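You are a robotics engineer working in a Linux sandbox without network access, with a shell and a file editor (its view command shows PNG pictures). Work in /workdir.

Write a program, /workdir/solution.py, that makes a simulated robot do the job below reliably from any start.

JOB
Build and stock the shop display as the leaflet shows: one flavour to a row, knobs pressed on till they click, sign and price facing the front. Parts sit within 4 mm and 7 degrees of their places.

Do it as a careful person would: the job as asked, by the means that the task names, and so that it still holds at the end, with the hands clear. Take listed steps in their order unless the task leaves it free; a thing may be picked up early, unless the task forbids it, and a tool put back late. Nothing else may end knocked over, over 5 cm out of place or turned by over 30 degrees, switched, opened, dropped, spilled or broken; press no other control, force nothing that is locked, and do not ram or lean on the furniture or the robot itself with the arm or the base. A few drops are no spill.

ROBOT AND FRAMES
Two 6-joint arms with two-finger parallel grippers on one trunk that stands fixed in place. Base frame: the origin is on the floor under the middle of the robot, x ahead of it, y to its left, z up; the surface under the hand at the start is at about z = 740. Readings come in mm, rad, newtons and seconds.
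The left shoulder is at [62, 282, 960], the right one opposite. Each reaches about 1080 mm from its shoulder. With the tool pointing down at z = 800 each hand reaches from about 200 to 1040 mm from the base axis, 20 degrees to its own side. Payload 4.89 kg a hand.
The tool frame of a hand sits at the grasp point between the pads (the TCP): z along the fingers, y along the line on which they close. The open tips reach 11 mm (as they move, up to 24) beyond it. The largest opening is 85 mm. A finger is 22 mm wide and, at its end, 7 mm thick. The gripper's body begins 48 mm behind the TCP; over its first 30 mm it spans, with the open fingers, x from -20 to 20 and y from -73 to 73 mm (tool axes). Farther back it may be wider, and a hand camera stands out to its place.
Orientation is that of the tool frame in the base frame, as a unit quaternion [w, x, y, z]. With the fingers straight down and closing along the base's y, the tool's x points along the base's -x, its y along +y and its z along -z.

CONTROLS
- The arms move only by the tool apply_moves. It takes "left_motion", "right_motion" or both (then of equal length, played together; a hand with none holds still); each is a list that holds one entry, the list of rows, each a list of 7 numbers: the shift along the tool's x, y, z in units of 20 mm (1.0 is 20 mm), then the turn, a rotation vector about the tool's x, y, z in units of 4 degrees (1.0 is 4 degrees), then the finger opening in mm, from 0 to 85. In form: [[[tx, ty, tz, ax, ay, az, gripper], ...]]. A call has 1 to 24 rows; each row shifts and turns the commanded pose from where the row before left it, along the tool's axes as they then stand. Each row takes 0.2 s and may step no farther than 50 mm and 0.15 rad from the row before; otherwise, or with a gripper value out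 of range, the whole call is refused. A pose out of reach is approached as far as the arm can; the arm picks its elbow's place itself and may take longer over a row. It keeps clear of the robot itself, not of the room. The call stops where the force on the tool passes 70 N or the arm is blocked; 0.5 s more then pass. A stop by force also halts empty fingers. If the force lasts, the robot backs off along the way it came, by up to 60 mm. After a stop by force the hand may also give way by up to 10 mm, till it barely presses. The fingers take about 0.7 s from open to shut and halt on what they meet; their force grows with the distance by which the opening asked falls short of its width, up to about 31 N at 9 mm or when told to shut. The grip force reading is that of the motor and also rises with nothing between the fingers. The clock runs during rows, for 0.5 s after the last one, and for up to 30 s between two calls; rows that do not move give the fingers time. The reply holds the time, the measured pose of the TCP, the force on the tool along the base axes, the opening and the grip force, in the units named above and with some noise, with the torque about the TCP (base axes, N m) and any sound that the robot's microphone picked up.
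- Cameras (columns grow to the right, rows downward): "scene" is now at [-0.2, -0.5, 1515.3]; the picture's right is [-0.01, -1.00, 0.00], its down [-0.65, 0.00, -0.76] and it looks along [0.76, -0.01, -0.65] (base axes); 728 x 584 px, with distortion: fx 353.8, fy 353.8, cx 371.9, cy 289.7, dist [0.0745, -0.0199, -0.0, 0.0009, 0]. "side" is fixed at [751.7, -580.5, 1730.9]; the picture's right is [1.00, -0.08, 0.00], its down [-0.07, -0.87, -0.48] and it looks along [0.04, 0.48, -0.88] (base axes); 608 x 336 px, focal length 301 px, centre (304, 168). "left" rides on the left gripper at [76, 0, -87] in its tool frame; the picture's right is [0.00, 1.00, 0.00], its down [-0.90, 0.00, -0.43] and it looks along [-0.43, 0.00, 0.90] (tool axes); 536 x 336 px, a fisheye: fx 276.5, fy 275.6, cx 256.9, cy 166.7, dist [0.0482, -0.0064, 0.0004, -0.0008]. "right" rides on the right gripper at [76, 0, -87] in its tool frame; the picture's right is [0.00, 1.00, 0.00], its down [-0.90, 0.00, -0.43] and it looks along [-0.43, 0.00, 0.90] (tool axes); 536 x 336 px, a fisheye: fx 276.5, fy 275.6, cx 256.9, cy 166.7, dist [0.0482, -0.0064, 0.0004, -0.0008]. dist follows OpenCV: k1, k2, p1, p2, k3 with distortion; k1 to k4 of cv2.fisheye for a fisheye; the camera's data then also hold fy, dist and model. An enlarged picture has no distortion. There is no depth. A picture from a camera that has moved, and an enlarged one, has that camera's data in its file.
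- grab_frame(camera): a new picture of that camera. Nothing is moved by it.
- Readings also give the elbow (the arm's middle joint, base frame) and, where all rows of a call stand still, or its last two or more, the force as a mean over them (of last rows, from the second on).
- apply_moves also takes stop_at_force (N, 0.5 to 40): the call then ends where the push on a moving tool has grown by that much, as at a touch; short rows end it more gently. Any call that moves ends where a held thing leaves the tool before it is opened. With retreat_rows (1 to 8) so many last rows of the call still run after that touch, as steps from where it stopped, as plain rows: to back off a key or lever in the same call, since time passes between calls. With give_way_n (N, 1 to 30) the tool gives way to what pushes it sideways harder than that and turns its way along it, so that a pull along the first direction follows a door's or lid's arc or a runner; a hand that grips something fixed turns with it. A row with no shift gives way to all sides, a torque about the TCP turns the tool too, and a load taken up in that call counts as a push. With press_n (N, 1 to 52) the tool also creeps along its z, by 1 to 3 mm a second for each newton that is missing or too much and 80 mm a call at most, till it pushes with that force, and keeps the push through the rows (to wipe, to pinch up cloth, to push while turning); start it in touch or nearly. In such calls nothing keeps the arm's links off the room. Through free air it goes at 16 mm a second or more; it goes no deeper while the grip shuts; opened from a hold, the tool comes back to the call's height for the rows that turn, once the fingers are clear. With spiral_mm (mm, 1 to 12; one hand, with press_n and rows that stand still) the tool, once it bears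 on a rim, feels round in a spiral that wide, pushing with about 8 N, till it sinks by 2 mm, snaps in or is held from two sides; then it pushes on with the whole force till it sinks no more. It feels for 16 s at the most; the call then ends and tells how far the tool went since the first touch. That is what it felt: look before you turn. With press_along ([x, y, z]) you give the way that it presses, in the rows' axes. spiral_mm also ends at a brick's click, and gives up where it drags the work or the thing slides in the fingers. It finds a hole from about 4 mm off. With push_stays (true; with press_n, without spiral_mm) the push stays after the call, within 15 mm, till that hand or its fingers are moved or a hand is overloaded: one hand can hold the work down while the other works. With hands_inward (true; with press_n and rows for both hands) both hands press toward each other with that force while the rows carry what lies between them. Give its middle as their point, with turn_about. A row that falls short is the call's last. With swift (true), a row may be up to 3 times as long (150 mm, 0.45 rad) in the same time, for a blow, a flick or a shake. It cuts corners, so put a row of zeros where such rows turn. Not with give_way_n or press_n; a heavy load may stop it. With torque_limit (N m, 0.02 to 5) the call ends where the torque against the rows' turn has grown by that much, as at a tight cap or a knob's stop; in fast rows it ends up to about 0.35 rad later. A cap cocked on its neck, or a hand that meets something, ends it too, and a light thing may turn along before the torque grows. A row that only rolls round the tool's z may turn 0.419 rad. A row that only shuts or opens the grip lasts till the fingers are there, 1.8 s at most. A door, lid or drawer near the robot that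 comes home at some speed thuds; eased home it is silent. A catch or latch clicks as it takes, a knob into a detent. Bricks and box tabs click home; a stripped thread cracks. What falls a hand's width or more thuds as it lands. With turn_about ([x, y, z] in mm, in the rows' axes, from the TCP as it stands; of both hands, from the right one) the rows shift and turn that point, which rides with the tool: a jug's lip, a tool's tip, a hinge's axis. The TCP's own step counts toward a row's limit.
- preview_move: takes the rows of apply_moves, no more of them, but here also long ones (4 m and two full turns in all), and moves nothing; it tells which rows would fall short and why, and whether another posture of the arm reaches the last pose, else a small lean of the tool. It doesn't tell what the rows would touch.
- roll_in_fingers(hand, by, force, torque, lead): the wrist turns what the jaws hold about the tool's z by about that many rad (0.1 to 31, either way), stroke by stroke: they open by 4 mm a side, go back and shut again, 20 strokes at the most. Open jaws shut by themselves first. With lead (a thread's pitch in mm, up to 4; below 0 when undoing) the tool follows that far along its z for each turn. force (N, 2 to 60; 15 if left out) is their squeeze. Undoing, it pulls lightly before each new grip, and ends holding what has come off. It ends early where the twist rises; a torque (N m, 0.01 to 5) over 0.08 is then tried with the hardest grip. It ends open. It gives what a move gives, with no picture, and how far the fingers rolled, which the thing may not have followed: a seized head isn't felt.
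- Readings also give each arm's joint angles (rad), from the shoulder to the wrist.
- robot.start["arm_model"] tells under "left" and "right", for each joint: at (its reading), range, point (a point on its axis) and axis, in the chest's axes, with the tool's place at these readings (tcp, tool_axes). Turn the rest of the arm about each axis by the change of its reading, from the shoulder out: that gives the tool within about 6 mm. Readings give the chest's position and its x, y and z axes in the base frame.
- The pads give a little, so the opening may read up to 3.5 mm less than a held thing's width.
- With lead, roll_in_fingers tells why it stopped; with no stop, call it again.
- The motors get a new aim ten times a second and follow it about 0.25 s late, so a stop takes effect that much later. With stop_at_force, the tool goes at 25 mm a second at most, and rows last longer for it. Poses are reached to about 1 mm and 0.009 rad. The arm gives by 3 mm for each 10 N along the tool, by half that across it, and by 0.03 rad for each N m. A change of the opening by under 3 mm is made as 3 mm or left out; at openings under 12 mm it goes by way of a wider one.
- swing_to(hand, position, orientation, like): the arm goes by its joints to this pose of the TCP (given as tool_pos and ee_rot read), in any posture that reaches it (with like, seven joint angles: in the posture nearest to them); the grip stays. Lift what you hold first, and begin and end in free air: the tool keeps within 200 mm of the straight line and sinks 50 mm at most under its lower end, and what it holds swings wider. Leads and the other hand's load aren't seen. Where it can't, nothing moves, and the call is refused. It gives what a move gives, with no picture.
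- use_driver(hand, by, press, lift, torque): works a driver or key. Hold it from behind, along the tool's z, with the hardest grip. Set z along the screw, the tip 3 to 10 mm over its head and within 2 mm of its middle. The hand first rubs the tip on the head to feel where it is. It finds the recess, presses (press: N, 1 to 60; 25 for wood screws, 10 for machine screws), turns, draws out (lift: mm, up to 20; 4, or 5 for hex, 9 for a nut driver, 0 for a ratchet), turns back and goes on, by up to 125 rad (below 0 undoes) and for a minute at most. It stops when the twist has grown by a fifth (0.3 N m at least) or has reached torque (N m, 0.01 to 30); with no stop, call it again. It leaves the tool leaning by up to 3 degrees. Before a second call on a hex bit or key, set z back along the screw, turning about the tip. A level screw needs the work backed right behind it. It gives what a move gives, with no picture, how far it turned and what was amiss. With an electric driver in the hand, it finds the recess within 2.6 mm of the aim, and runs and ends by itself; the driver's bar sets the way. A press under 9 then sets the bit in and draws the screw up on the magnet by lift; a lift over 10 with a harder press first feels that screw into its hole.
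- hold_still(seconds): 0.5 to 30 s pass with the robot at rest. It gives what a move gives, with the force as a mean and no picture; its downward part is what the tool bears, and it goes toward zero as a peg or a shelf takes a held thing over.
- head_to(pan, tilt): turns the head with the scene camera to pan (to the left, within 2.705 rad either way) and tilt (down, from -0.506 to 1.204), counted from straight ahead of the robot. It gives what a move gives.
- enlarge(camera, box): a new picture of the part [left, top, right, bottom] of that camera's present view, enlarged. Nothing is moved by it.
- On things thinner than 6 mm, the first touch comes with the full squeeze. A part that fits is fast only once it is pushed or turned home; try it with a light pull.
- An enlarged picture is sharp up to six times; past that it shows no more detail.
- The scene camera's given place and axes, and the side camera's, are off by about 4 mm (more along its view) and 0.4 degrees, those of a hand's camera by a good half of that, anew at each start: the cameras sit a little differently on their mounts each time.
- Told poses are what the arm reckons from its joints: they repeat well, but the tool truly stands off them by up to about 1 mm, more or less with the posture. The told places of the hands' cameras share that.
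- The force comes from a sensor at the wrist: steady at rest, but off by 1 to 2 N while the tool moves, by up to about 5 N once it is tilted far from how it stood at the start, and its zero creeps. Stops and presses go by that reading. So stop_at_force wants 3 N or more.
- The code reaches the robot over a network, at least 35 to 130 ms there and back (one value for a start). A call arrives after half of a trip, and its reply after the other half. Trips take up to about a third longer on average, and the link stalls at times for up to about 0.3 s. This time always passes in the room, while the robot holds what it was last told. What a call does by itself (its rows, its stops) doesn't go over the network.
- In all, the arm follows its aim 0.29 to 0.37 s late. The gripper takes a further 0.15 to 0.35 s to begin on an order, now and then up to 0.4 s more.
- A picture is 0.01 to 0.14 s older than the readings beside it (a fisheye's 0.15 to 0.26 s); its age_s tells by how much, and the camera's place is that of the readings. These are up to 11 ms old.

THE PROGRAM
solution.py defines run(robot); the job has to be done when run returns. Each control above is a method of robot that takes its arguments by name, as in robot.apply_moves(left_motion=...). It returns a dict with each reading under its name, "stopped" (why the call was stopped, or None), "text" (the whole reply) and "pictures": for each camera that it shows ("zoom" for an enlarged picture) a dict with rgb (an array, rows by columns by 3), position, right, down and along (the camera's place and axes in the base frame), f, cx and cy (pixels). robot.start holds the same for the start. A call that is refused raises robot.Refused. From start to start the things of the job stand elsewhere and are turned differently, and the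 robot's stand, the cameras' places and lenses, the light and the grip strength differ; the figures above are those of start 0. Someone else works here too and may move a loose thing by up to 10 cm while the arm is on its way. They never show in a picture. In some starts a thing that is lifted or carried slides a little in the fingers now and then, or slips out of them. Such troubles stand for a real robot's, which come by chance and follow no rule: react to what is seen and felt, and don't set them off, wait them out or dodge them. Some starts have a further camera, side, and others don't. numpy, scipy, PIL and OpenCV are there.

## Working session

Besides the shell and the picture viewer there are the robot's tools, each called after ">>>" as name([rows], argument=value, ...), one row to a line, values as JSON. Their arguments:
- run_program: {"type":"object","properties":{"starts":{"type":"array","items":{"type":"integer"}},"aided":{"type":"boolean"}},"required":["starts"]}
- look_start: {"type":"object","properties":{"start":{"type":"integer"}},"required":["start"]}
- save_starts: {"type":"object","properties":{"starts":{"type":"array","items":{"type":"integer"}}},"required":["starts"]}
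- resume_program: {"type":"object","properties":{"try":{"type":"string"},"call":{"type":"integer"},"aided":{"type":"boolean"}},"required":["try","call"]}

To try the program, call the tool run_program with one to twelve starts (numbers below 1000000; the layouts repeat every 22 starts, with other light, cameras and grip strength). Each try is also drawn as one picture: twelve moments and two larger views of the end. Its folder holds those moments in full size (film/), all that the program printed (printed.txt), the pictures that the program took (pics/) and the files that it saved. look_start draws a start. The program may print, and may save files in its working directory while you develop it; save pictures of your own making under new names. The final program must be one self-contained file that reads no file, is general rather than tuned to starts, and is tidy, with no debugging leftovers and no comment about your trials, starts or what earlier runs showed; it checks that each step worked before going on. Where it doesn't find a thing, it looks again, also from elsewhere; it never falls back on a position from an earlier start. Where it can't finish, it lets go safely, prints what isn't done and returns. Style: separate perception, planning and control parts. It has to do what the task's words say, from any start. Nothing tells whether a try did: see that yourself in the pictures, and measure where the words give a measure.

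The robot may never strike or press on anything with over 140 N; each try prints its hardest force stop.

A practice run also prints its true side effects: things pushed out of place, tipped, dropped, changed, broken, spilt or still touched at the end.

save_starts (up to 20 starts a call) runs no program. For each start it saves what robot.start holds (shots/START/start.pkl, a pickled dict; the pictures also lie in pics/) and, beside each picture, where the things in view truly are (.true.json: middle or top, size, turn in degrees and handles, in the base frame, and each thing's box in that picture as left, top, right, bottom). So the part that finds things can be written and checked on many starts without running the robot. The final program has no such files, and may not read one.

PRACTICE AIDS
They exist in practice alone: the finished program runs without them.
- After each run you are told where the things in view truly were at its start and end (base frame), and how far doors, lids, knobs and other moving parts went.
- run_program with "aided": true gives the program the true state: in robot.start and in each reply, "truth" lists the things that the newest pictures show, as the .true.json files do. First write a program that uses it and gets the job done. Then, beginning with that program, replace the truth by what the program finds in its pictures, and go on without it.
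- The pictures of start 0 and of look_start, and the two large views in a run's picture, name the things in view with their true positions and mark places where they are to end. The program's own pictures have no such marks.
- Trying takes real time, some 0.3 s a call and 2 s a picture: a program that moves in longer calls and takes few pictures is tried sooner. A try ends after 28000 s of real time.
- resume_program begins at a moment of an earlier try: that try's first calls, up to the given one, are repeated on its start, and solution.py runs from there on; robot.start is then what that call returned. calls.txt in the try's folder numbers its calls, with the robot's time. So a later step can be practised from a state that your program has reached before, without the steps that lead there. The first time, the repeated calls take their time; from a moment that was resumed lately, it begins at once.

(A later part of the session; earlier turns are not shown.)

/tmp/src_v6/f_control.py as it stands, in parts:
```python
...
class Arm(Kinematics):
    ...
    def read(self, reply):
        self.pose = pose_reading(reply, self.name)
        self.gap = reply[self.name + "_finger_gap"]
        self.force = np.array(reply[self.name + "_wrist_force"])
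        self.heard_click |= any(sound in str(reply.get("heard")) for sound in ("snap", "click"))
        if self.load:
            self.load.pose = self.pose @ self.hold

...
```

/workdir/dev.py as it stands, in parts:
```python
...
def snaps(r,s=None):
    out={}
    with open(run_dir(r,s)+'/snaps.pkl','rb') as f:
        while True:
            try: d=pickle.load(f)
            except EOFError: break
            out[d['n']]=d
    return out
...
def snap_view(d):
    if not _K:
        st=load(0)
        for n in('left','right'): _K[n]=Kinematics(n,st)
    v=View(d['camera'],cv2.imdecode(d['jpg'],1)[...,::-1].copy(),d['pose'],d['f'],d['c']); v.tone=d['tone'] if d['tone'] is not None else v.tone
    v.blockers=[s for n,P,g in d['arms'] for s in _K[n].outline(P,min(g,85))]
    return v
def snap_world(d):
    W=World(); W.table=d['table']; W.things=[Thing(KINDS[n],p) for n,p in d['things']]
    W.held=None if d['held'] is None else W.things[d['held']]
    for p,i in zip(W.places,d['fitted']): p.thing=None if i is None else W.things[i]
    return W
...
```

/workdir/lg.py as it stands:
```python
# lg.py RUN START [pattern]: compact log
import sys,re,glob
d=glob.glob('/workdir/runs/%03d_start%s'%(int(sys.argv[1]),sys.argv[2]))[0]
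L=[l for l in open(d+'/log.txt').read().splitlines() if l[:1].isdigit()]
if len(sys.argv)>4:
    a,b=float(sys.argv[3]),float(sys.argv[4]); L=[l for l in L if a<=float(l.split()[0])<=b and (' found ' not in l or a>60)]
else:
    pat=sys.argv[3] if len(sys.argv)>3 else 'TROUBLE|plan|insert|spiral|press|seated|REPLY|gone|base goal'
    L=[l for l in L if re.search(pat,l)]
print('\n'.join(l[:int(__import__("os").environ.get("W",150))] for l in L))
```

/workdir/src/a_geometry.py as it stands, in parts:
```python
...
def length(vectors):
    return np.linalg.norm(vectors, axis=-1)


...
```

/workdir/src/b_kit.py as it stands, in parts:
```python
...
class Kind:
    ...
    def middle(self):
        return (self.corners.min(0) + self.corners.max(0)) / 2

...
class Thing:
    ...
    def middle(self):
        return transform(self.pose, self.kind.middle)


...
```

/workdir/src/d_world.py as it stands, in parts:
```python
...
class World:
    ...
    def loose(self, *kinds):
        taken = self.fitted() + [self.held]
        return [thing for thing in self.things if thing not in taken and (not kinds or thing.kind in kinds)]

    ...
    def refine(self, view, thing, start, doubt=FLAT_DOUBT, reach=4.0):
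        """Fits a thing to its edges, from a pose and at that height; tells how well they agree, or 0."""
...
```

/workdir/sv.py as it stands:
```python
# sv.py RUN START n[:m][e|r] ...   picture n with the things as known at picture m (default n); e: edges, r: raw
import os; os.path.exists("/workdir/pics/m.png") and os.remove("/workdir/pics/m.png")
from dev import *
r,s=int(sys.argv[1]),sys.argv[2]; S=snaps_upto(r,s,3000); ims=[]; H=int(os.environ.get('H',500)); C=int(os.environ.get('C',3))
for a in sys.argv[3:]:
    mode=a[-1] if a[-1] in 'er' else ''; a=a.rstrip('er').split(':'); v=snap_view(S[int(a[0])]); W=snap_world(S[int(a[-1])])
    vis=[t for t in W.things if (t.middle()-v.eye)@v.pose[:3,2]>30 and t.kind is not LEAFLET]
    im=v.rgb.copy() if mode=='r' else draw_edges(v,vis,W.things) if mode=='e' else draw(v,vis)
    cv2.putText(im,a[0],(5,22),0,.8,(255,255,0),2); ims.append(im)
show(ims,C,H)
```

View /workdir/pics/m.png

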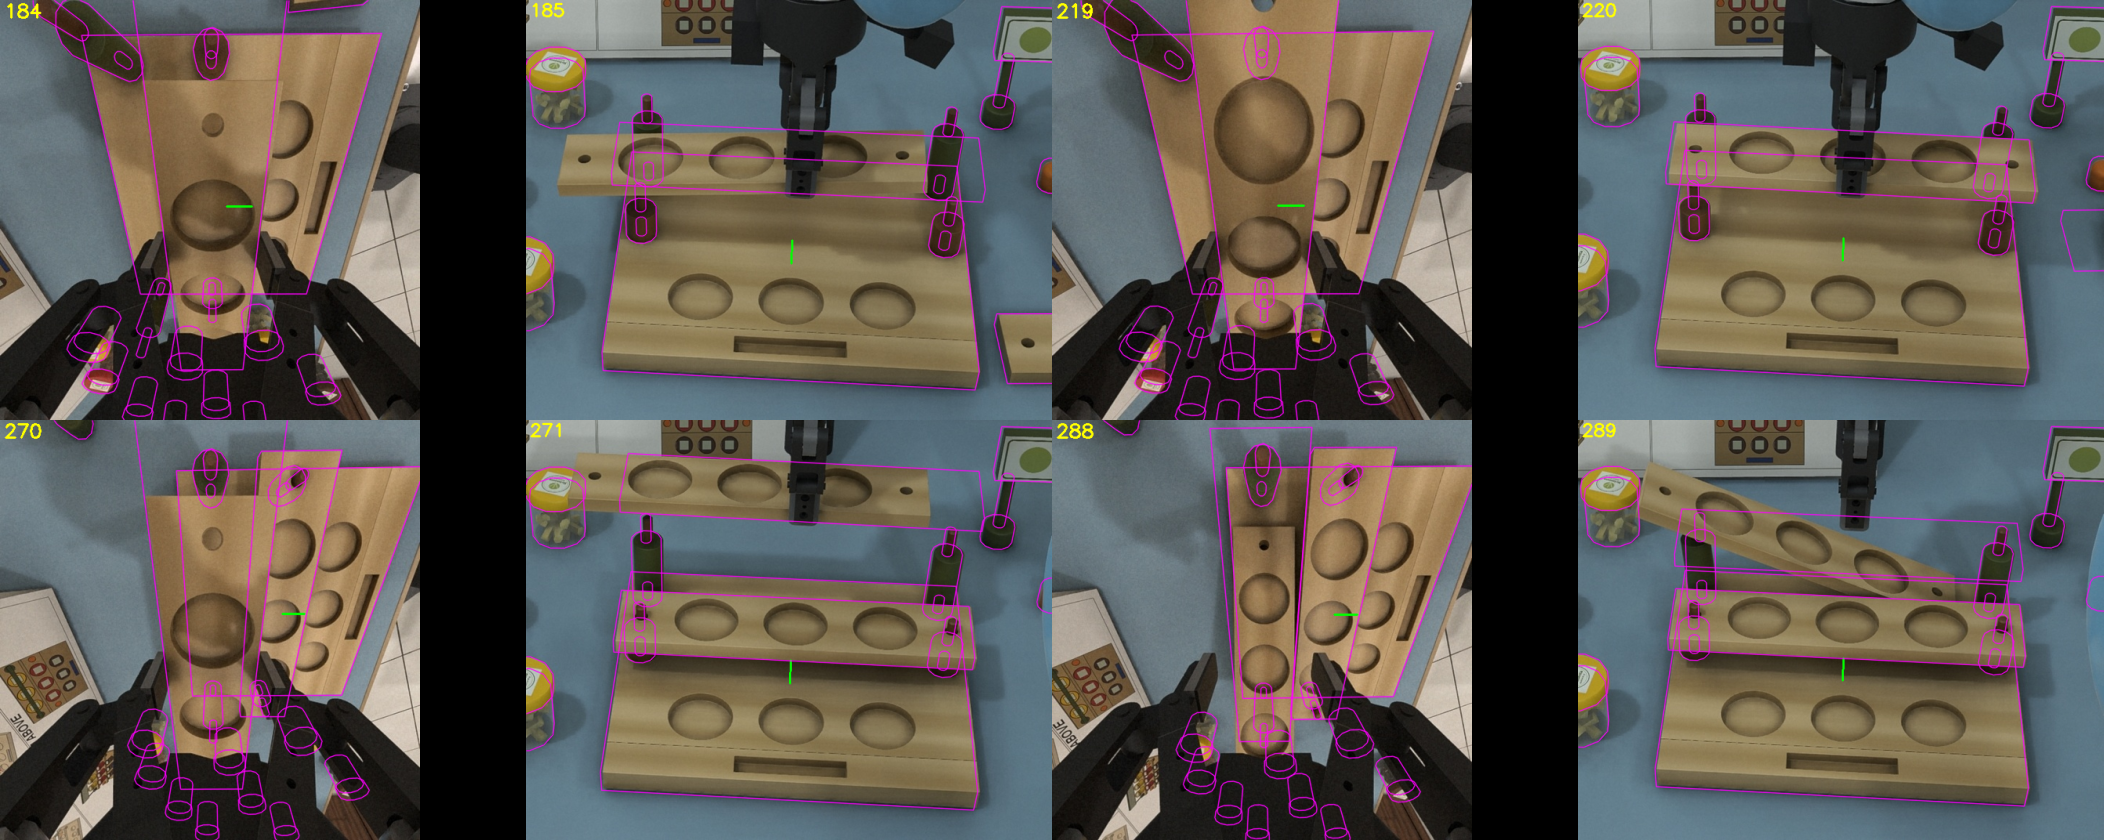

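```bash
cd /workdir && python3 lg.py 025 242 0 345 | grep -i "shelf\|pic 1[67]" | grep -v " fit " | cut -c1-110; python3 lg.py 025 242 436 500 | grep -v " fit \|settle\|seat" | cut -c1-110;  H=400 C=5 python3 sv.py 025 242 170 174 176 178 238 241 259 261 207 >/dev/null 2>&1
```

```text
41 pic 16 right
303 not seen shelf [774.9 -362.4] 0.00 0.00
312 pic 162 right
318 pic 166 right
326 pic 171 right
326 plan middle shelf True shelf right 1.62 [86.5 -0.1 -0.0]
331 pic 173 right
331 TROUBLE the shelf is not where it was 
331 plan middle shelf True shelf right 1.61 [86.5 -0.1 -0.0]
333 pic 175 right
338 pic 178 right
342 gripped shelf 57.90 [-0.6 -0.2 -0.3]
436 pic 234 right
436 pic 235 scene
436 display [-0.2 0.1 -0.0] 0.91 1226
436 plan top shelf True shelf right 1.63 [86.4 -0.0 -0.1]
444 pic 238 right
449 pic 241 right
452 gripped shelf 57.90 [0.1 0.2 0.2]
462 pic 247 right
462 pic 248 scene
462 display [0.4 0.2 -0.0] 0.93 1517
462 TROUBLE the shelf is not seen in the fingers 
476 pic 253 right
485 pic 259 right
485 plan top shelf True shelf right 1.68 [86.4 -0.1 -0.1]
487 pic 261 right
492 pic 264 right
496 gripped shelf 57.90 [-0.1 0.0 0.1]
```

View /workdir/pics/m.png

```text
The path /workdir/pics/m.png does not exist. Please provide a valid path.
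```

```bash
cd /workdir && grep -n "found" runs/025_start242/log.txt | cut -c1-80 | head -44 | grep -i "shelf\|base\|leaf\|sign"; H=400 C=5 python3 sv.py 025 242 171 173 175 178 238 241 253 259 261 207 2>&1 | tail -3
```

```text
5:7 found shelf [684.0 -361.2 740.0] 0.87 1.00
6:7 found shelf [779.6 -367.1 740.0] 0.86 1.00
7:7 found leaflet [1139.2 95.3 740.0] 0.42 0.48
8:7 found header sign [950.5 -381.7 740.0] 0.83 1.00
34:49 found shelf [677.9 -356.4 740.0] 0.87 1.00
35:49 found shelf [773.6 -362.5 740.0] 0.88 1.00
36:49 found leaflet [1134.6 99.4 740.0] 0.42 0.48
37:49 found header sign [944.6 -377.5 740.0] 0.83 1.00
499:772 TROUBLE no shelf is to be found 
628:1012 TROUBLE no shelf is to be found 
757:1252 TROUBLE no shelf is to be found 
878:1468 TROUBLE no shelf is to be found 
```

View /workdir/pics/m.png

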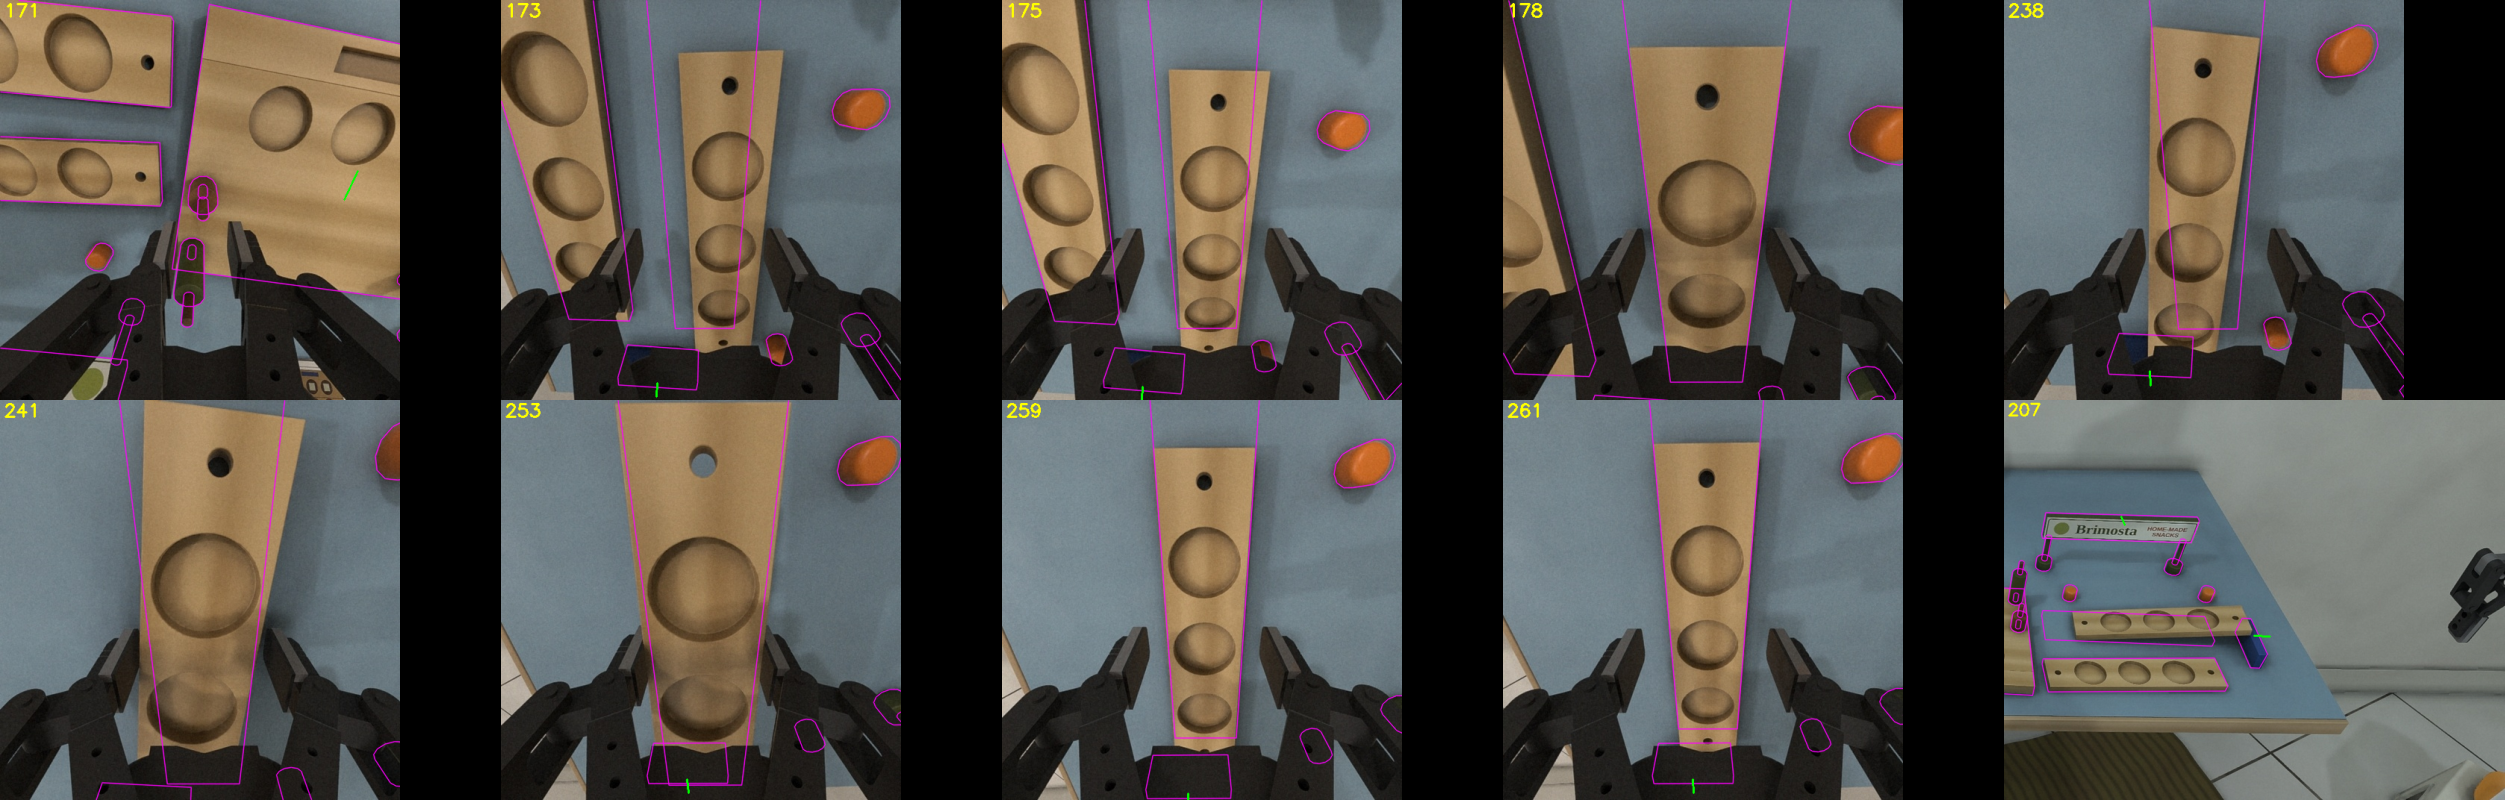

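```bash
cd /workdir && cat > exp/agree.py <<'E'
from dev import *
import re,collections
held=collections.defaultdict(list); loose=collections.defaultdict(list)
for d in sorted(glob.glob('runs/02[345]_*')):
    r,s=int(d[5:8]),int(d.split('start')[1]); L=open(d+'/log.txt').read().splitlines()
    cur=None; carrying=False; pics=[]; want=[]
    for l in L:
        if m:=re.match(r'\d+ pic (\d+) (left|right)',l): pics.append(int(m[1]))
        if m:=re.match(r'\d+ gripped (.*?) \d',l): carrying=True; want.append((m[1],pics[-2:]))
        if ' insert ' in l or 'TROUBLE' in l or ' plan ' in l: carrying=False
        if (m:=re.match(r'(\d+)   fit (.*?) (\d\.\d\d) ',l)) and carrying:
            k=m[2].split()[-1]
            if cur and cur[0]==m[1]: held[k][-1]=max(held[k][-1],(float(m[3]),s,m[1]))
            else: held[k].append((float(m[3]),s,m[1]))
            cur=(m[1],)
    if r<25 or not want: continue
    S=snaps(r,s)
    for name,ps in want:
        if name=='base': continue
        for j,k in enumerate(ps):
            v=snap_view(S[k]); W=snap_world(S[k]); tool=[a[1] for a in S[k]['arms'] if a[0]==S[k]['camera']][0]
            t=min((t for t in W.things if t.kind.name==name),key=lambda t:length((t.middle()-tool[:3,3])[:2]))
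            loose[name.split()[-1],j].append((round(W.refine(v,t,t.pose),2),s,k))
for k,v in held.items(): v.sort(); print('held',k,len(v),np.percentile([x[0] for x in v],[5,20,50]),v[:9])
for k,v in loose.items(): v.sort(); print('loose',k,len(v),np.percentile([x[0] for x in v],[5,20,50]).round(2),[(float(a),b,c) for a,b,c in v[:6]])
E
python3 exp/agree.py 2>&1 | sed "s/'//g" | cut -c1-260
```

```text
held knob 177 [0.94  0.972 1.   ] [(0.87, 225, 422), (0.88, 215, 541), (0.9, 225, 278), (0.9, 225, 520), (0.91, 231, 505), (0.92, 212, 655), (0.92, 225, 374), (0.94, 219, 526), (0.94, 225, 1231)]
held block 118 [0.877 0.94  0.99 ] [(0.82, 217, 969), (0.83, 235, 952), (0.84, 221, 860), (0.85, 238, 1022), (0.86, 216, 982), (0.86, 228, 1020), (0.88, 222, 921), (0.88, 235, 195), (0.89, 220, 909)]
held post 265 [0.82 0.88 0.95] [(0.76, 212, 386), (0.76, 225, 382), (0.78, 225, 271), (0.78, 237, 393), (0.79, 225, 1102), (0.8, 212, 394), (0.8, 225, 277), (0.81, 222, 263), (0.81, 225, 349)]
held sign 75 [0.91 0.93 0.95] [(0.38, 240, 927), (0.86, 228, 1107), (0.9, 228, 1097), (0.91, 214, 448), (0.91, 224, 1064), (0.91, 225, 1745), (0.92, 215, 977), (0.92, 218, 950), (0.92, 223, 1030)]
held shelf 127 [0.853 0.88  0.93 ] [(0.3, 242, 462), (0.43, 242, 362), (0.47, 242, 352), (0.53, 242, 516), (0.55, 242, 507), (0.85, 218, 388), (0.85, 226, 471), (0.86, 222, 358), (0.86, 225, 1184)]
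held tub 558 [0.8685 0.92   0.96  ] [(0.67, 221, 507), (0.67, 221, 512), (0.76, 238, 928), (0.76, 243, 515), (0.77, 243, 522), (0.78, 215, 667), (0.78, 227, 568), (0.8, 215, 660), (0.8, 227, 576)]
loose (tub, 0) 101 [0.94 0.96 0.98] [(0.89, 243, 51), (0.91, 231, 408), (0.91, 236, 502), (0.92, 243, 344), (0.93, 243, 280), (0.94, 238, 493)]
loose (tub, 1) 101 [0.87 0.93 0.97] [(0.71, 243, 263), (0.77, 237, 356), (0.81, 238, 307), (0.84, 238, 467), (0.85, 231, 325), (0.87, 231, 346)]
loose (knob, 0) 45 [0.9  0.93 0.97] [(0.89, 225, 132), (0.9, 225, 174), (0.9, 225, 259), (0.91, 225, 153), (0.91, 237, 90), (0.92, 237, 289)]
loose (knob, 1) 45 [0.9  0.92 0.94] [(0.86, 225, 223), (0.87, 231, 215), (0.9, 225, 112), (0.9, 225, 134), (0.9, 231, 241), (0.91, 243, 217)]
loose (block, 0) 46 [0.86 0.93 0.98] [(0.78, 244, 689), (0.82, 244, 619), (0.85, 244, 955), (0.87, 244, 732), (0.88, 244, 806), (0.89, 244, 663)]
loose (block, 1) 46 [0.73 0.85 0.94] [(0.72, 239, 711), (0.72, 239, 862), (0.72, 239, 911), (0.76, 244, 764), (0.78, 239, 734), (0.78, 239, 762)]
loose (post, 0) 55 [0.76 0.82 0.88] [(0.69, 240, 136), (0.74, 237, 189), (0.75, 245, 169), (0.76, 225, 386), (0.78, 245, 148), (0.79, 225, 305)]
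loose (post, 1) 55 [0.84 0.89 0.92] [(0.0, 240, 139), (0.76, 225, 466), (0.82, 225, 389), (0.85, 225, 491), (0.85, 242, 156), (0.86, 225, 290)]
loose (shelf, 0) 25 [0.12 1.   1.  ] [(0.0, 242, 175), (0.0, 242, 238), (0.62, 242, 261), (1.0, 225, 514), (1.0, 225, 543), (1.0, 231, 150)]
loose (shelf, 1) 25 [0.68 0.98 0.99] [(0.0, 242, 241), (0.67, 242, 178), (0.71, 242, 264), (0.95, 237, 237), (0.97, 236, 252), (0.98, 231, 183)]
loose (sign, 0) 15 [0.7  0.91 0.95] [(0.67, 240, 470), (0.72, 245, 535), (0.85, 225, 846), (0.92, 236, 159), (0.94, 238, 536), (0.95, 236, 542)]
loose (sign, 1) 15 [0.88 0.93 0.96] [(0.82, 240, 473), (0.9, 225, 850), (0.91, 245, 539), (0.93, 236, 546), (0.94, 236, 163), (0.94, 236, 568)]
```

```bash
cd /workdir && wc -l src/*.py && cat src/a_geometry.py src/b_kit.py
```

```text
   231 src/a_geometry.py
   202 src/b_kit.py
   118 src/c_robot.py
   514 src/d_perception.py
   420 src/d_world.py
   498 src/e_planning.py
   123 src/f_control.py
   532 src/g_job.py
    65 src/z_debug.py
  2703 total
"""Build and stock the shop display shown on the leaflet.

The file has five parts: geometry, models of the kit and the robot, perception,
planning and control.  Lengths are in mm and angles in rad; poses are 4 x 4 matrices.
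"""
import itertools
from dataclasses import dataclass, replace
from functools import cached_property, lru_cache

import cv2
import numpy as np
from scipy.spatial.transform import Rotation

# ======================================================================================
# Geometry
# ======================================================================================

DEG = np.pi / 180
EX, EY, EZ = np.eye(3)


def first_of(options):
    """The first of the options that is not None, or None."""
    return next(filter(None, options), None)


def make_pose(position=(0, 0, 0), rotation=None):
    pose = np.eye(4)
    pose[:3, 3] = position
    if rotation is not None:
        pose[:3, :3] = rotation
    return pose


def shift(x=0.0, y=0.0, z=0.0):
    return make_pose((x, y, z))


def turn(rotvec, about=(0, 0, 0)):
    rotation = Rotation.from_rotvec(rotvec).as_matrix()
    return make_pose(about - rotation @ about, rotation)


def small_motion(steps):
    """Poses from rows of a shift and a rotation vector."""
    poses = np.tile(np.eye(4), steps.shape[:-1] + (1, 1))
    poses[..., :3, 3], poses[..., :3, :3] = steps[..., :3], Rotation.from_rotvec(steps[..., 3:]).as_matrix()
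    return poses


def raised(poses, height):
    return shift(z=height) @ poses


def inverse(pose):
    return np.linalg.inv(pose)


def transform(pose, points):
    """Points moved by one pose, or by each pose of a stack."""
    points = np.asarray(points, float)
    offset = pose[..., None, :3, 3] if pose.ndim > 2 else pose[:3, 3]
    return points @ np.swapaxes(pose[..., :3, :3], -1, -2) + offset


def rotvec_of(pose):
    return Rotation.from_matrix(pose[..., :3, :3]).as_rotvec()


def yaw_of(pose):
    return np.arctan2(pose[..., 1, 0], pose[..., 0, 0])


def wrap(angle, period=2 * np.pi):
    return (angle + period / 2) % period - period / 2


def length(vectors):
    return np.linalg.norm(vectors, axis=-1)


def unit(vectors):
    return vectors / np.maximum(length(vectors)[..., None], 1e-9)


def dot(a, b):
    return np.sum(a * b, axis=-1)


def angle_between(a, b):
    return np.arctan2(length(np.cross(a, b)), dot(a, b))


def swing(a, b):
    """Rotation vector of the shortest turn from direction a to direction b."""
    return unit(np.cross(a, b)) * angle_between(a, b)


def spread(half, step):
    """Evenly spaced values from -half to half, no farther apart than step."""
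    count = int(np.ceil(2 * half / step - 1e-6)) + 1
    return np.linspace(-half, half, count) if count > 1 else np.zeros(1)


def lattice(*axes):
    return np.stack(np.meshgrid(*axes, indexing="ij"), -1).reshape(-1, len(axes))


def ring(count):
    angles = (np.arange(count) + 0.5) * 2 * np.pi / count
    return np.stack([np.cos(angles), np.sin(angles), np.zeros(count)], -1)


def circle(centre, radius):
    """A polygon around a point, seen from above."""
    return centre[:2] + radius * ring(8)[:, :2]


@dataclass(eq=False)
class Solid:
    """A box, or a cylinder along its own z."""
    pose: np.ndarray
    half: np.ndarray
    round: bool = False
    colours: tuple = ()
    fillets: tuple = (0.0, 0.0)

    def moved(self, pose):
        return Solid(pose @ self.pose, self.half, self.round, self.colours, self.fillets)

    def grown(self, margin):
        return Solid(self.pose, self.half + margin, self.round)

    def corners(self):
        if self.round:
            local = np.vstack([ring(12) + EZ, ring(12) - EZ])
        else:
            local = lattice(*[(-1, 1)] * 3)
        return transform(self.pose, local * self.half)

    def lowest(self):
        drops = np.abs(self.pose[2, :3]) * self.half
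        return self.pose[2, 3] - drops[2] - (length(drops[:2]) if self.round else drops[:2].sum())

    def distance(self, points):
        gap = np.abs(transform(inverse(self.pose), points))
        if self.round:
            gap = np.stack([length(gap[:, :2]), gap[:, 2]], -1) - self.half[1:]
        else:
            gap = gap - self.half
        return length(np.maximum(gap, 0)) + np.minimum(gap.max(-1), 0)

    def hides(self, eye, points, grow=0.0):
        """Whether the solid, grown by a margin, lies between the eye and each point."""
        back = inverse(self.pose)
        start = transform(back, eye)
        ray = transform(back, points) - start
        ray = np.where(np.abs(ray) < 1e-9, 1e-9, ray)
        half = self.half + grow
        low, high = (-half - start) / ray, (half - start) / ray
        enter, leave = np.minimum(low, high), np.maximum(low, high)
        if self.round:
            a, b = dot(ray[:, :2], ray[:, :2]), ray[:, :2] @ start[:2]
            square = b * b - a * (start[:2] @ start[:2] - half[0] ** 2)
            root = np.sqrt(np.maximum(square, 0))
            enter[:, 0], leave[:, 0] = (-b - root) / a, (-b + root) / a
        enter, leave = enter.max(-1), leave.min(-1)
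        return (enter < leave) & (enter < 1) & (enter > 0)

    def spheres(self, spacing=1.7):
        """Rows of centre and radius that fill the solid, its corners included."""
        radius = self.half.min()
        step = max(spacing * radius, 6.0)
        centres = lattice(*[spread(half - radius, step) for half in self.half])
        if self.round:
            centres = centres[length(centres[:, :2]) <= self.half[0] - radius + 1e-6]
        corners = self.corners()
        return np.vstack([np.c_[transform(self.pose, centres), np.full(len(centres), radius)],
                          np.c_[corners, np.zeros(len(corners))]])


def box(xs, ys, zs, *colours, fillet=0.0):
    spans = np.array([xs, ys, zs], float)
    return Solid(make_pose(spans.mean(1)), np.abs(spans[:, 1] - spans[:, 0]) / 2, False, colours,
                 (fillet, fillet))


def cylinder(x, y, zs, diameter, *colours, fillets=(0.0, 0.0)):
    half = np.array([diameter, diameter, zs[1] - zs[0]]) / 2
    return Solid(shift(x, y, np.mean(zs)), half, True, colours, fillets)


def bar(start, end, width, depth=None):
    """A cylinder from start to end or, given a depth, a box."""
    start, end = np.asarray(start, float), np.asarray(end, float)
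    along = end - start
    pose = make_pose((start + end) / 2) @ turn(swing(EZ, along * np.sign(along[2] or 1)))
    return Solid(pose, np.array([width, depth or width, length(along)]) / 2, depth is None)


def hidden(solids, eye, points, grow=0.0):
    """Whether any of the solids lies between the eye and each point."""
    result = np.zeros(len(points), bool)
    rays = unit(points - eye)
    for solid in solids:
        middle = solid.pose[:3, 3] - eye
        reach = length(solid.half + grow)
        near = np.flatnonzero((middle @ middle - (rays @ middle) ** 2 < reach ** 2) & ~result)
        if len(near):
            result[near] = solid.hides(eye, points[near], grow)
    return result


def clearance(solids, centres, radii, limit=30.0):
    """Least gap, up to limit, between the solids and each set of spheres in a stack."""
    count, size = centres.shape[:2]
    points, radii = centres.reshape(-1, 3), np.tile(radii, count)
    gaps = np.full(len(points), limit)
    bounds = [(corners.min(0) - 1, corners.max(0) + 1) for corners in (s.corners() for s in solids)]
    top = max((high[2] for _, high in bounds), default=-np.inf)
    low_ones = np.flatnonzero(points[:, 2] - radii < top + limit)
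    points, radii = points[low_ones], radii[low_ones]
    x, y, z = points.T
    reach = radii + limit
    for solid, (low, high) in zip(solids, bounds):
        near = np.flatnonzero((y + reach > low[1]) & (y - reach < high[1]) & (x + reach > low[0])
                              & (x - reach < high[0]) & (z - reach < high[2]))
        if len(near):
            found = solid.distance(points[near]) - radii[near]
            gaps[low_ones[near]] = np.minimum(gaps[low_ones[near]], found)
    return gaps.reshape(count, size).min(1)


# ======================================================================================
# Model of the kit.  Each part has its origin in the middle of its underside,
# x along its length and its front toward -y.
# ======================================================================================

TABLE = 740.0
PEG_X, MIDDLE_ROW, BACK_ROW, BASE_ROW, SLOT_ROW = 118.0, 15.0, 81.0, -51.0, -97.0
POCKET_XS, POCKET_DEPTH = (-68.0, 0.0, 68.0), 8.0
BASE_HEIGHT, SHELF_HEIGHT = 20.0, 12.0
SHORT_HEIGHT, TALL_HEIGHT, PEG_LENGTH, PIN_LENGTH = 26.0, 60.0, 13.0, 23.0


@dataclass(eq=False)
class Kind:
    """Shape and colours of a part.

    It looks the same after a turn by period; 0 means round.  Falls are the turns, in degrees,
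    in which it comes to rest when it is knocked over.  Half a turn about one of its flips leaves
    its outline much the same.  Contents show through a clear wall.  A mark holds points on a dark
    patch, points on a plain one beside it, and the way that they face.
    """
    name: str
    solids: list
    period: float = 0.0
    hollows: tuple = ()
    labels: tuple = ()
    falls: tuple = ()
    flips: tuple = ()
    contents: tuple = ()
    mark: tuple = ()

    @cached_property
    def corners(self):
        return np.vstack([solid.corners() for solid in self.solids])

    @cached_property
    def spheres(self):
        return np.vstack([solid.spheres() for solid in self.solids])

    @cached_property
    def middle(self):
        return (self.corners.min(0) + self.corners.max(0)) / 2

    @cached_property
    def size(self):
        return np.ptp(self.corners, axis=0)

    @cached_property
    def rests(self):
        """The ways in which it can rest on a level, with its middle over the origin; upright first."""
        fallen = [turn(fall * DEG) @ shift(*-self.middle) for fall in self.falls]
        return [np.eye(4)] + [raised(pose, -min(solid.moved(pose).lowest() for solid in self.solids))
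                              for pose in fallen]

    def twins(self, pose):
        """A pose and those that could be mistaken for it."""
        return [pose] + [pose @ turn(axis * np.pi, self.middle) for axis in self.flips]


def pockets(y, top):
    return [cylinder(x, y, (top - POCKET_DEPTH, top), 48.6, "wood") for x in POCKET_XS]


def post(name, height, colour):
    return Kind(name, [cylinder(0, 0, (0, height), 24, colour, fillets=(0.5, 0.5)),
                       cylinder(0, 0, (height, height + PIN_LENGTH), 8, "brown", fillets=(0, 1.5))], falls=(90 * EX,))


def tub(colour, *snack_colours):
    return Kind(colour + " tub",
                [cylinder(0, 0, (42, 52), 52, colour, fillets=(0, 1.5)), cylinder(0, 0, (0, 42), 47)],
                labels=[cylinder(0, 0, (52, 52.1), 43, colour, "white"),
                        cylinder(0, 0, (52, 52.2), 28, "white", "print")],
                falls=(86.6 * EX, 180 * EX),
                contents=(cylinder(0, 0, (0, 42), 45, "white", "black", *snack_colours),))


BASE = Kind("base",
            [box((-135, 135), (-112, 112), (0, BASE_HEIGHT), "wood")]
            + [cylinder(x, y, (BASE_HEIGHT, BASE_HEIGHT + PEG_LENGTH), 8, "brown", fillets=(0, 1.5))
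               for x in (-PEG_X, PEG_X) for y in (MIDDLE_ROW, BACK_ROW)], 2 * np.pi,
            hollows=pockets(BASE_ROW, BASE_HEIGHT)
            + [box((-40.8, 40.8), (SLOT_ROW - 7.8, SLOT_ROW + 7.8),
                   (BASE_HEIGHT - POCKET_DEPTH, BASE_HEIGHT), "wood")], flips=(EZ,))
SHELF = Kind("shelf", [box((-135, 135), (-29, 29), (0, SHELF_HEIGHT), "wood")], np.pi,
             hollows=pockets(0, SHELF_HEIGHT)
             + [cylinder(x, 0, (0, SHELF_HEIGHT), 9.6, "wood") for x in (-PEG_X, PEG_X)])
SHORT_POST = post("short post", SHORT_HEIGHT, "brown")
TALL_POST = post("tall post", TALL_HEIGHT, "green")
KNOB = Kind("knob", [cylinder(0, 0, (0, 20), 22, "orange", fillets=(0.3, 5))],
            falls=(90 * EX, 180 * EX), flips=(EX,), mark=(2.2 * ring(12), 7.5 * ring(12), -EZ))
SIGN = Kind("header sign",
            [box((-130, 130), (-6, 6), (68, 114), "green")]
            + [cylinder(x, 0, (0, 17), 28, "green", fillets=(0.5, 1)) for x in (-PEG_X, PEG_X)]
            + [cylinder(x, 0, (17, 68), 10, "green") for x in (-PEG_X, PEG_X)], 2 * np.pi,
            labels=[box((-130, 130), (-6.1, -6), (68, 114), "white", "print", "brown", "black")],
            falls=(94 * EX, -94 * EX), flips=(EZ,))
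PRICE = Kind("price block", [box((-40, 40), (-7, 7), (0, 32), "blue")], 2 * np.pi,
             labels=[box((-40, 40), (-7.1, -7), (0, 32), "white", "red", "brown", "wood", "black")],
             falls=(90 * EX, -90 * EX, 90 * EY, -90 * EY, 180 * EX), flips=(EX, EY, EZ),
             mark=(lattice(spread(27, 2), [-7], range(15, 28, 2)), lattice(spread(27, 2), [-7], range(4, 11, 2)), -EY))
TUBS = YELLOW_TUB, RED_TUB, BROWN_TUB = tub("yellow", "print", "wood"), tub("red", "brown", "wood", "orange"), tub("brown")
LEAFLET = Kind("leaflet",
               [box((-212, 212), (0, 3), (0, 304), "white", "wood", "print").moved(shift(y=-95) @ turn(EX * -30.5 * DEG)),
                box((-212, 212), (-3, 0), (0, 262)).moved(shift(y=97) @ turn(EX * 8 * DEG))], 2 * np.pi)

KIT = {BASE: 1, SHELF: 2, LEAFLET: 1, SIGN: 1, YELLOW_TUB: 3, RED_TUB: 3, BROWN_TUB: 3, PRICE: 1,
       TALL_POST: 2, SHORT_POST: 2, KNOB: 2}


@dataclass(eq=False)
class Thing:
    """A part, and whether it is known for sure which way up and round it is."""
    kind: Kind
    pose: np.ndarray
    sure: bool = True

    @property
    def upright(self):
        return self.pose[2, 2] > 0.8

    def solids(self):
        return [solid.moved(self.pose) for solid in self.kind.solids]

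    def middle(self):
        return transform(self.pose, self.kind.middle)


def solids_of(things):
    return [solid for thing in things for solid in thing.solids()]


@dataclass(eq=False)
class Place:
    """Where a part belongs, in the base's frame, how deep it goes in and what carries it."""
    name: str
    kind: Kind
    pose: np.ndarray
    depth: float
    supports: tuple = ()
    thing: Thing = None
    clicked: bool = False


def leaflet_steps():
    """The places in the display, grouped by the leaflet's steps from the second on."""
    sides = (("left", -PEG_X), ("right", PEG_X))
    middle, top = BASE_HEIGHT + SHORT_HEIGHT, BASE_HEIGHT + TALL_HEIGHT
    stub = PIN_LENGTH - SHELF_HEIGHT

    def posts(kind, y):
        return [Place(f"{side} {kind.name}", kind, shift(x, y, BASE_HEIGHT), PEG_LENGTH) for side, x in sides]

    def row(kind, y, level, *supports):
        return [Place(f"{side} {kind.name}", kind, shift(x, y, level - POCKET_DEPTH), POCKET_DEPTH, supports)
                for side, x in zip(("left", "middle", "right"), POCKET_XS)][::-1]

    tall, short = posts(TALL_POST, BACK_ROW), posts(SHORT_POST, MIDDLE_ROW)
    middle_shelf = Place("middle shelf", SHELF, shift(0, MIDDLE_ROW, middle), PIN_LENGTH, tuple(short))
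    top_shelf = Place("top shelf", SHELF, shift(0, BACK_ROW, top), PIN_LENGTH, tuple(tall))
    knobs = [Place(f"{side} knob", KNOB, shift(x, MIDDLE_ROW, middle + SHELF_HEIGHT), stub, (under,))
             for (side, x), under in zip(sides, short)]
    return [tall + short,
            [middle_shelf, top_shelf],
            knobs,
            row(YELLOW_TUB, BACK_ROW, top + SHELF_HEIGHT, top_shelf),
            row(RED_TUB, MIDDLE_ROW, middle + SHELF_HEIGHT, middle_shelf),
            row(BROWN_TUB, BASE_ROW, BASE_HEIGHT),
            [Place("price block", PRICE, shift(0, SLOT_ROW, BASE_HEIGHT - POCKET_DEPTH), POCKET_DEPTH),
             Place("header sign", SIGN, shift(0, BACK_ROW, top + SHELF_HEIGHT), stub, tuple(tall))]]


def equivalents(kind, pose, count=36):
    """The poses in which a kind looks the same as in the given one."""
    angles = np.arange(0, 2 * np.pi - 1e-6, kind.period or 2 * np.pi / count)
    return pose @ resting(np.c_[np.zeros((len(angles), 2)), angles], shift(z=-TABLE))


def on_table(pose):
    """The pose of a thing that stands on the table, from one that is a little off in height or tilt."""
    return shift(*pose[:2, 3], TABLE) @ turn(EZ * yaw_of(pose))


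def resting(spots, rest):
    """Poses on the table from rows of x, y and yaw, for a thing that rests in the given way."""
    poses = np.tile(np.eye(4), (len(spots), 1, 1))
    poses[:, :2, 3], poses[:, 2, 3] = spots[:, :2], TABLE
    poses[:, 0, 0] = poses[:, 1, 1] = np.cos(spots[:, 2])
    poses[:, 1, 0] = np.sin(spots[:, 2])
    poses[:, 0, 1] = -poses[:, 1, 0]
    return poses @ rest


def misfit(kind, pose, goal):
    """How far a part is from a pose: its middle in mm, and its turn in rad."""
    error = inverse(goal) @ pose
    turned = angle_between(error[:3, 2], EZ)
    if kind.period:
        turned = np.hypot(turned, wrap(yaw_of(error), kind.period))
    return length(transform(error, kind.middle) - kind.middle), turned
```

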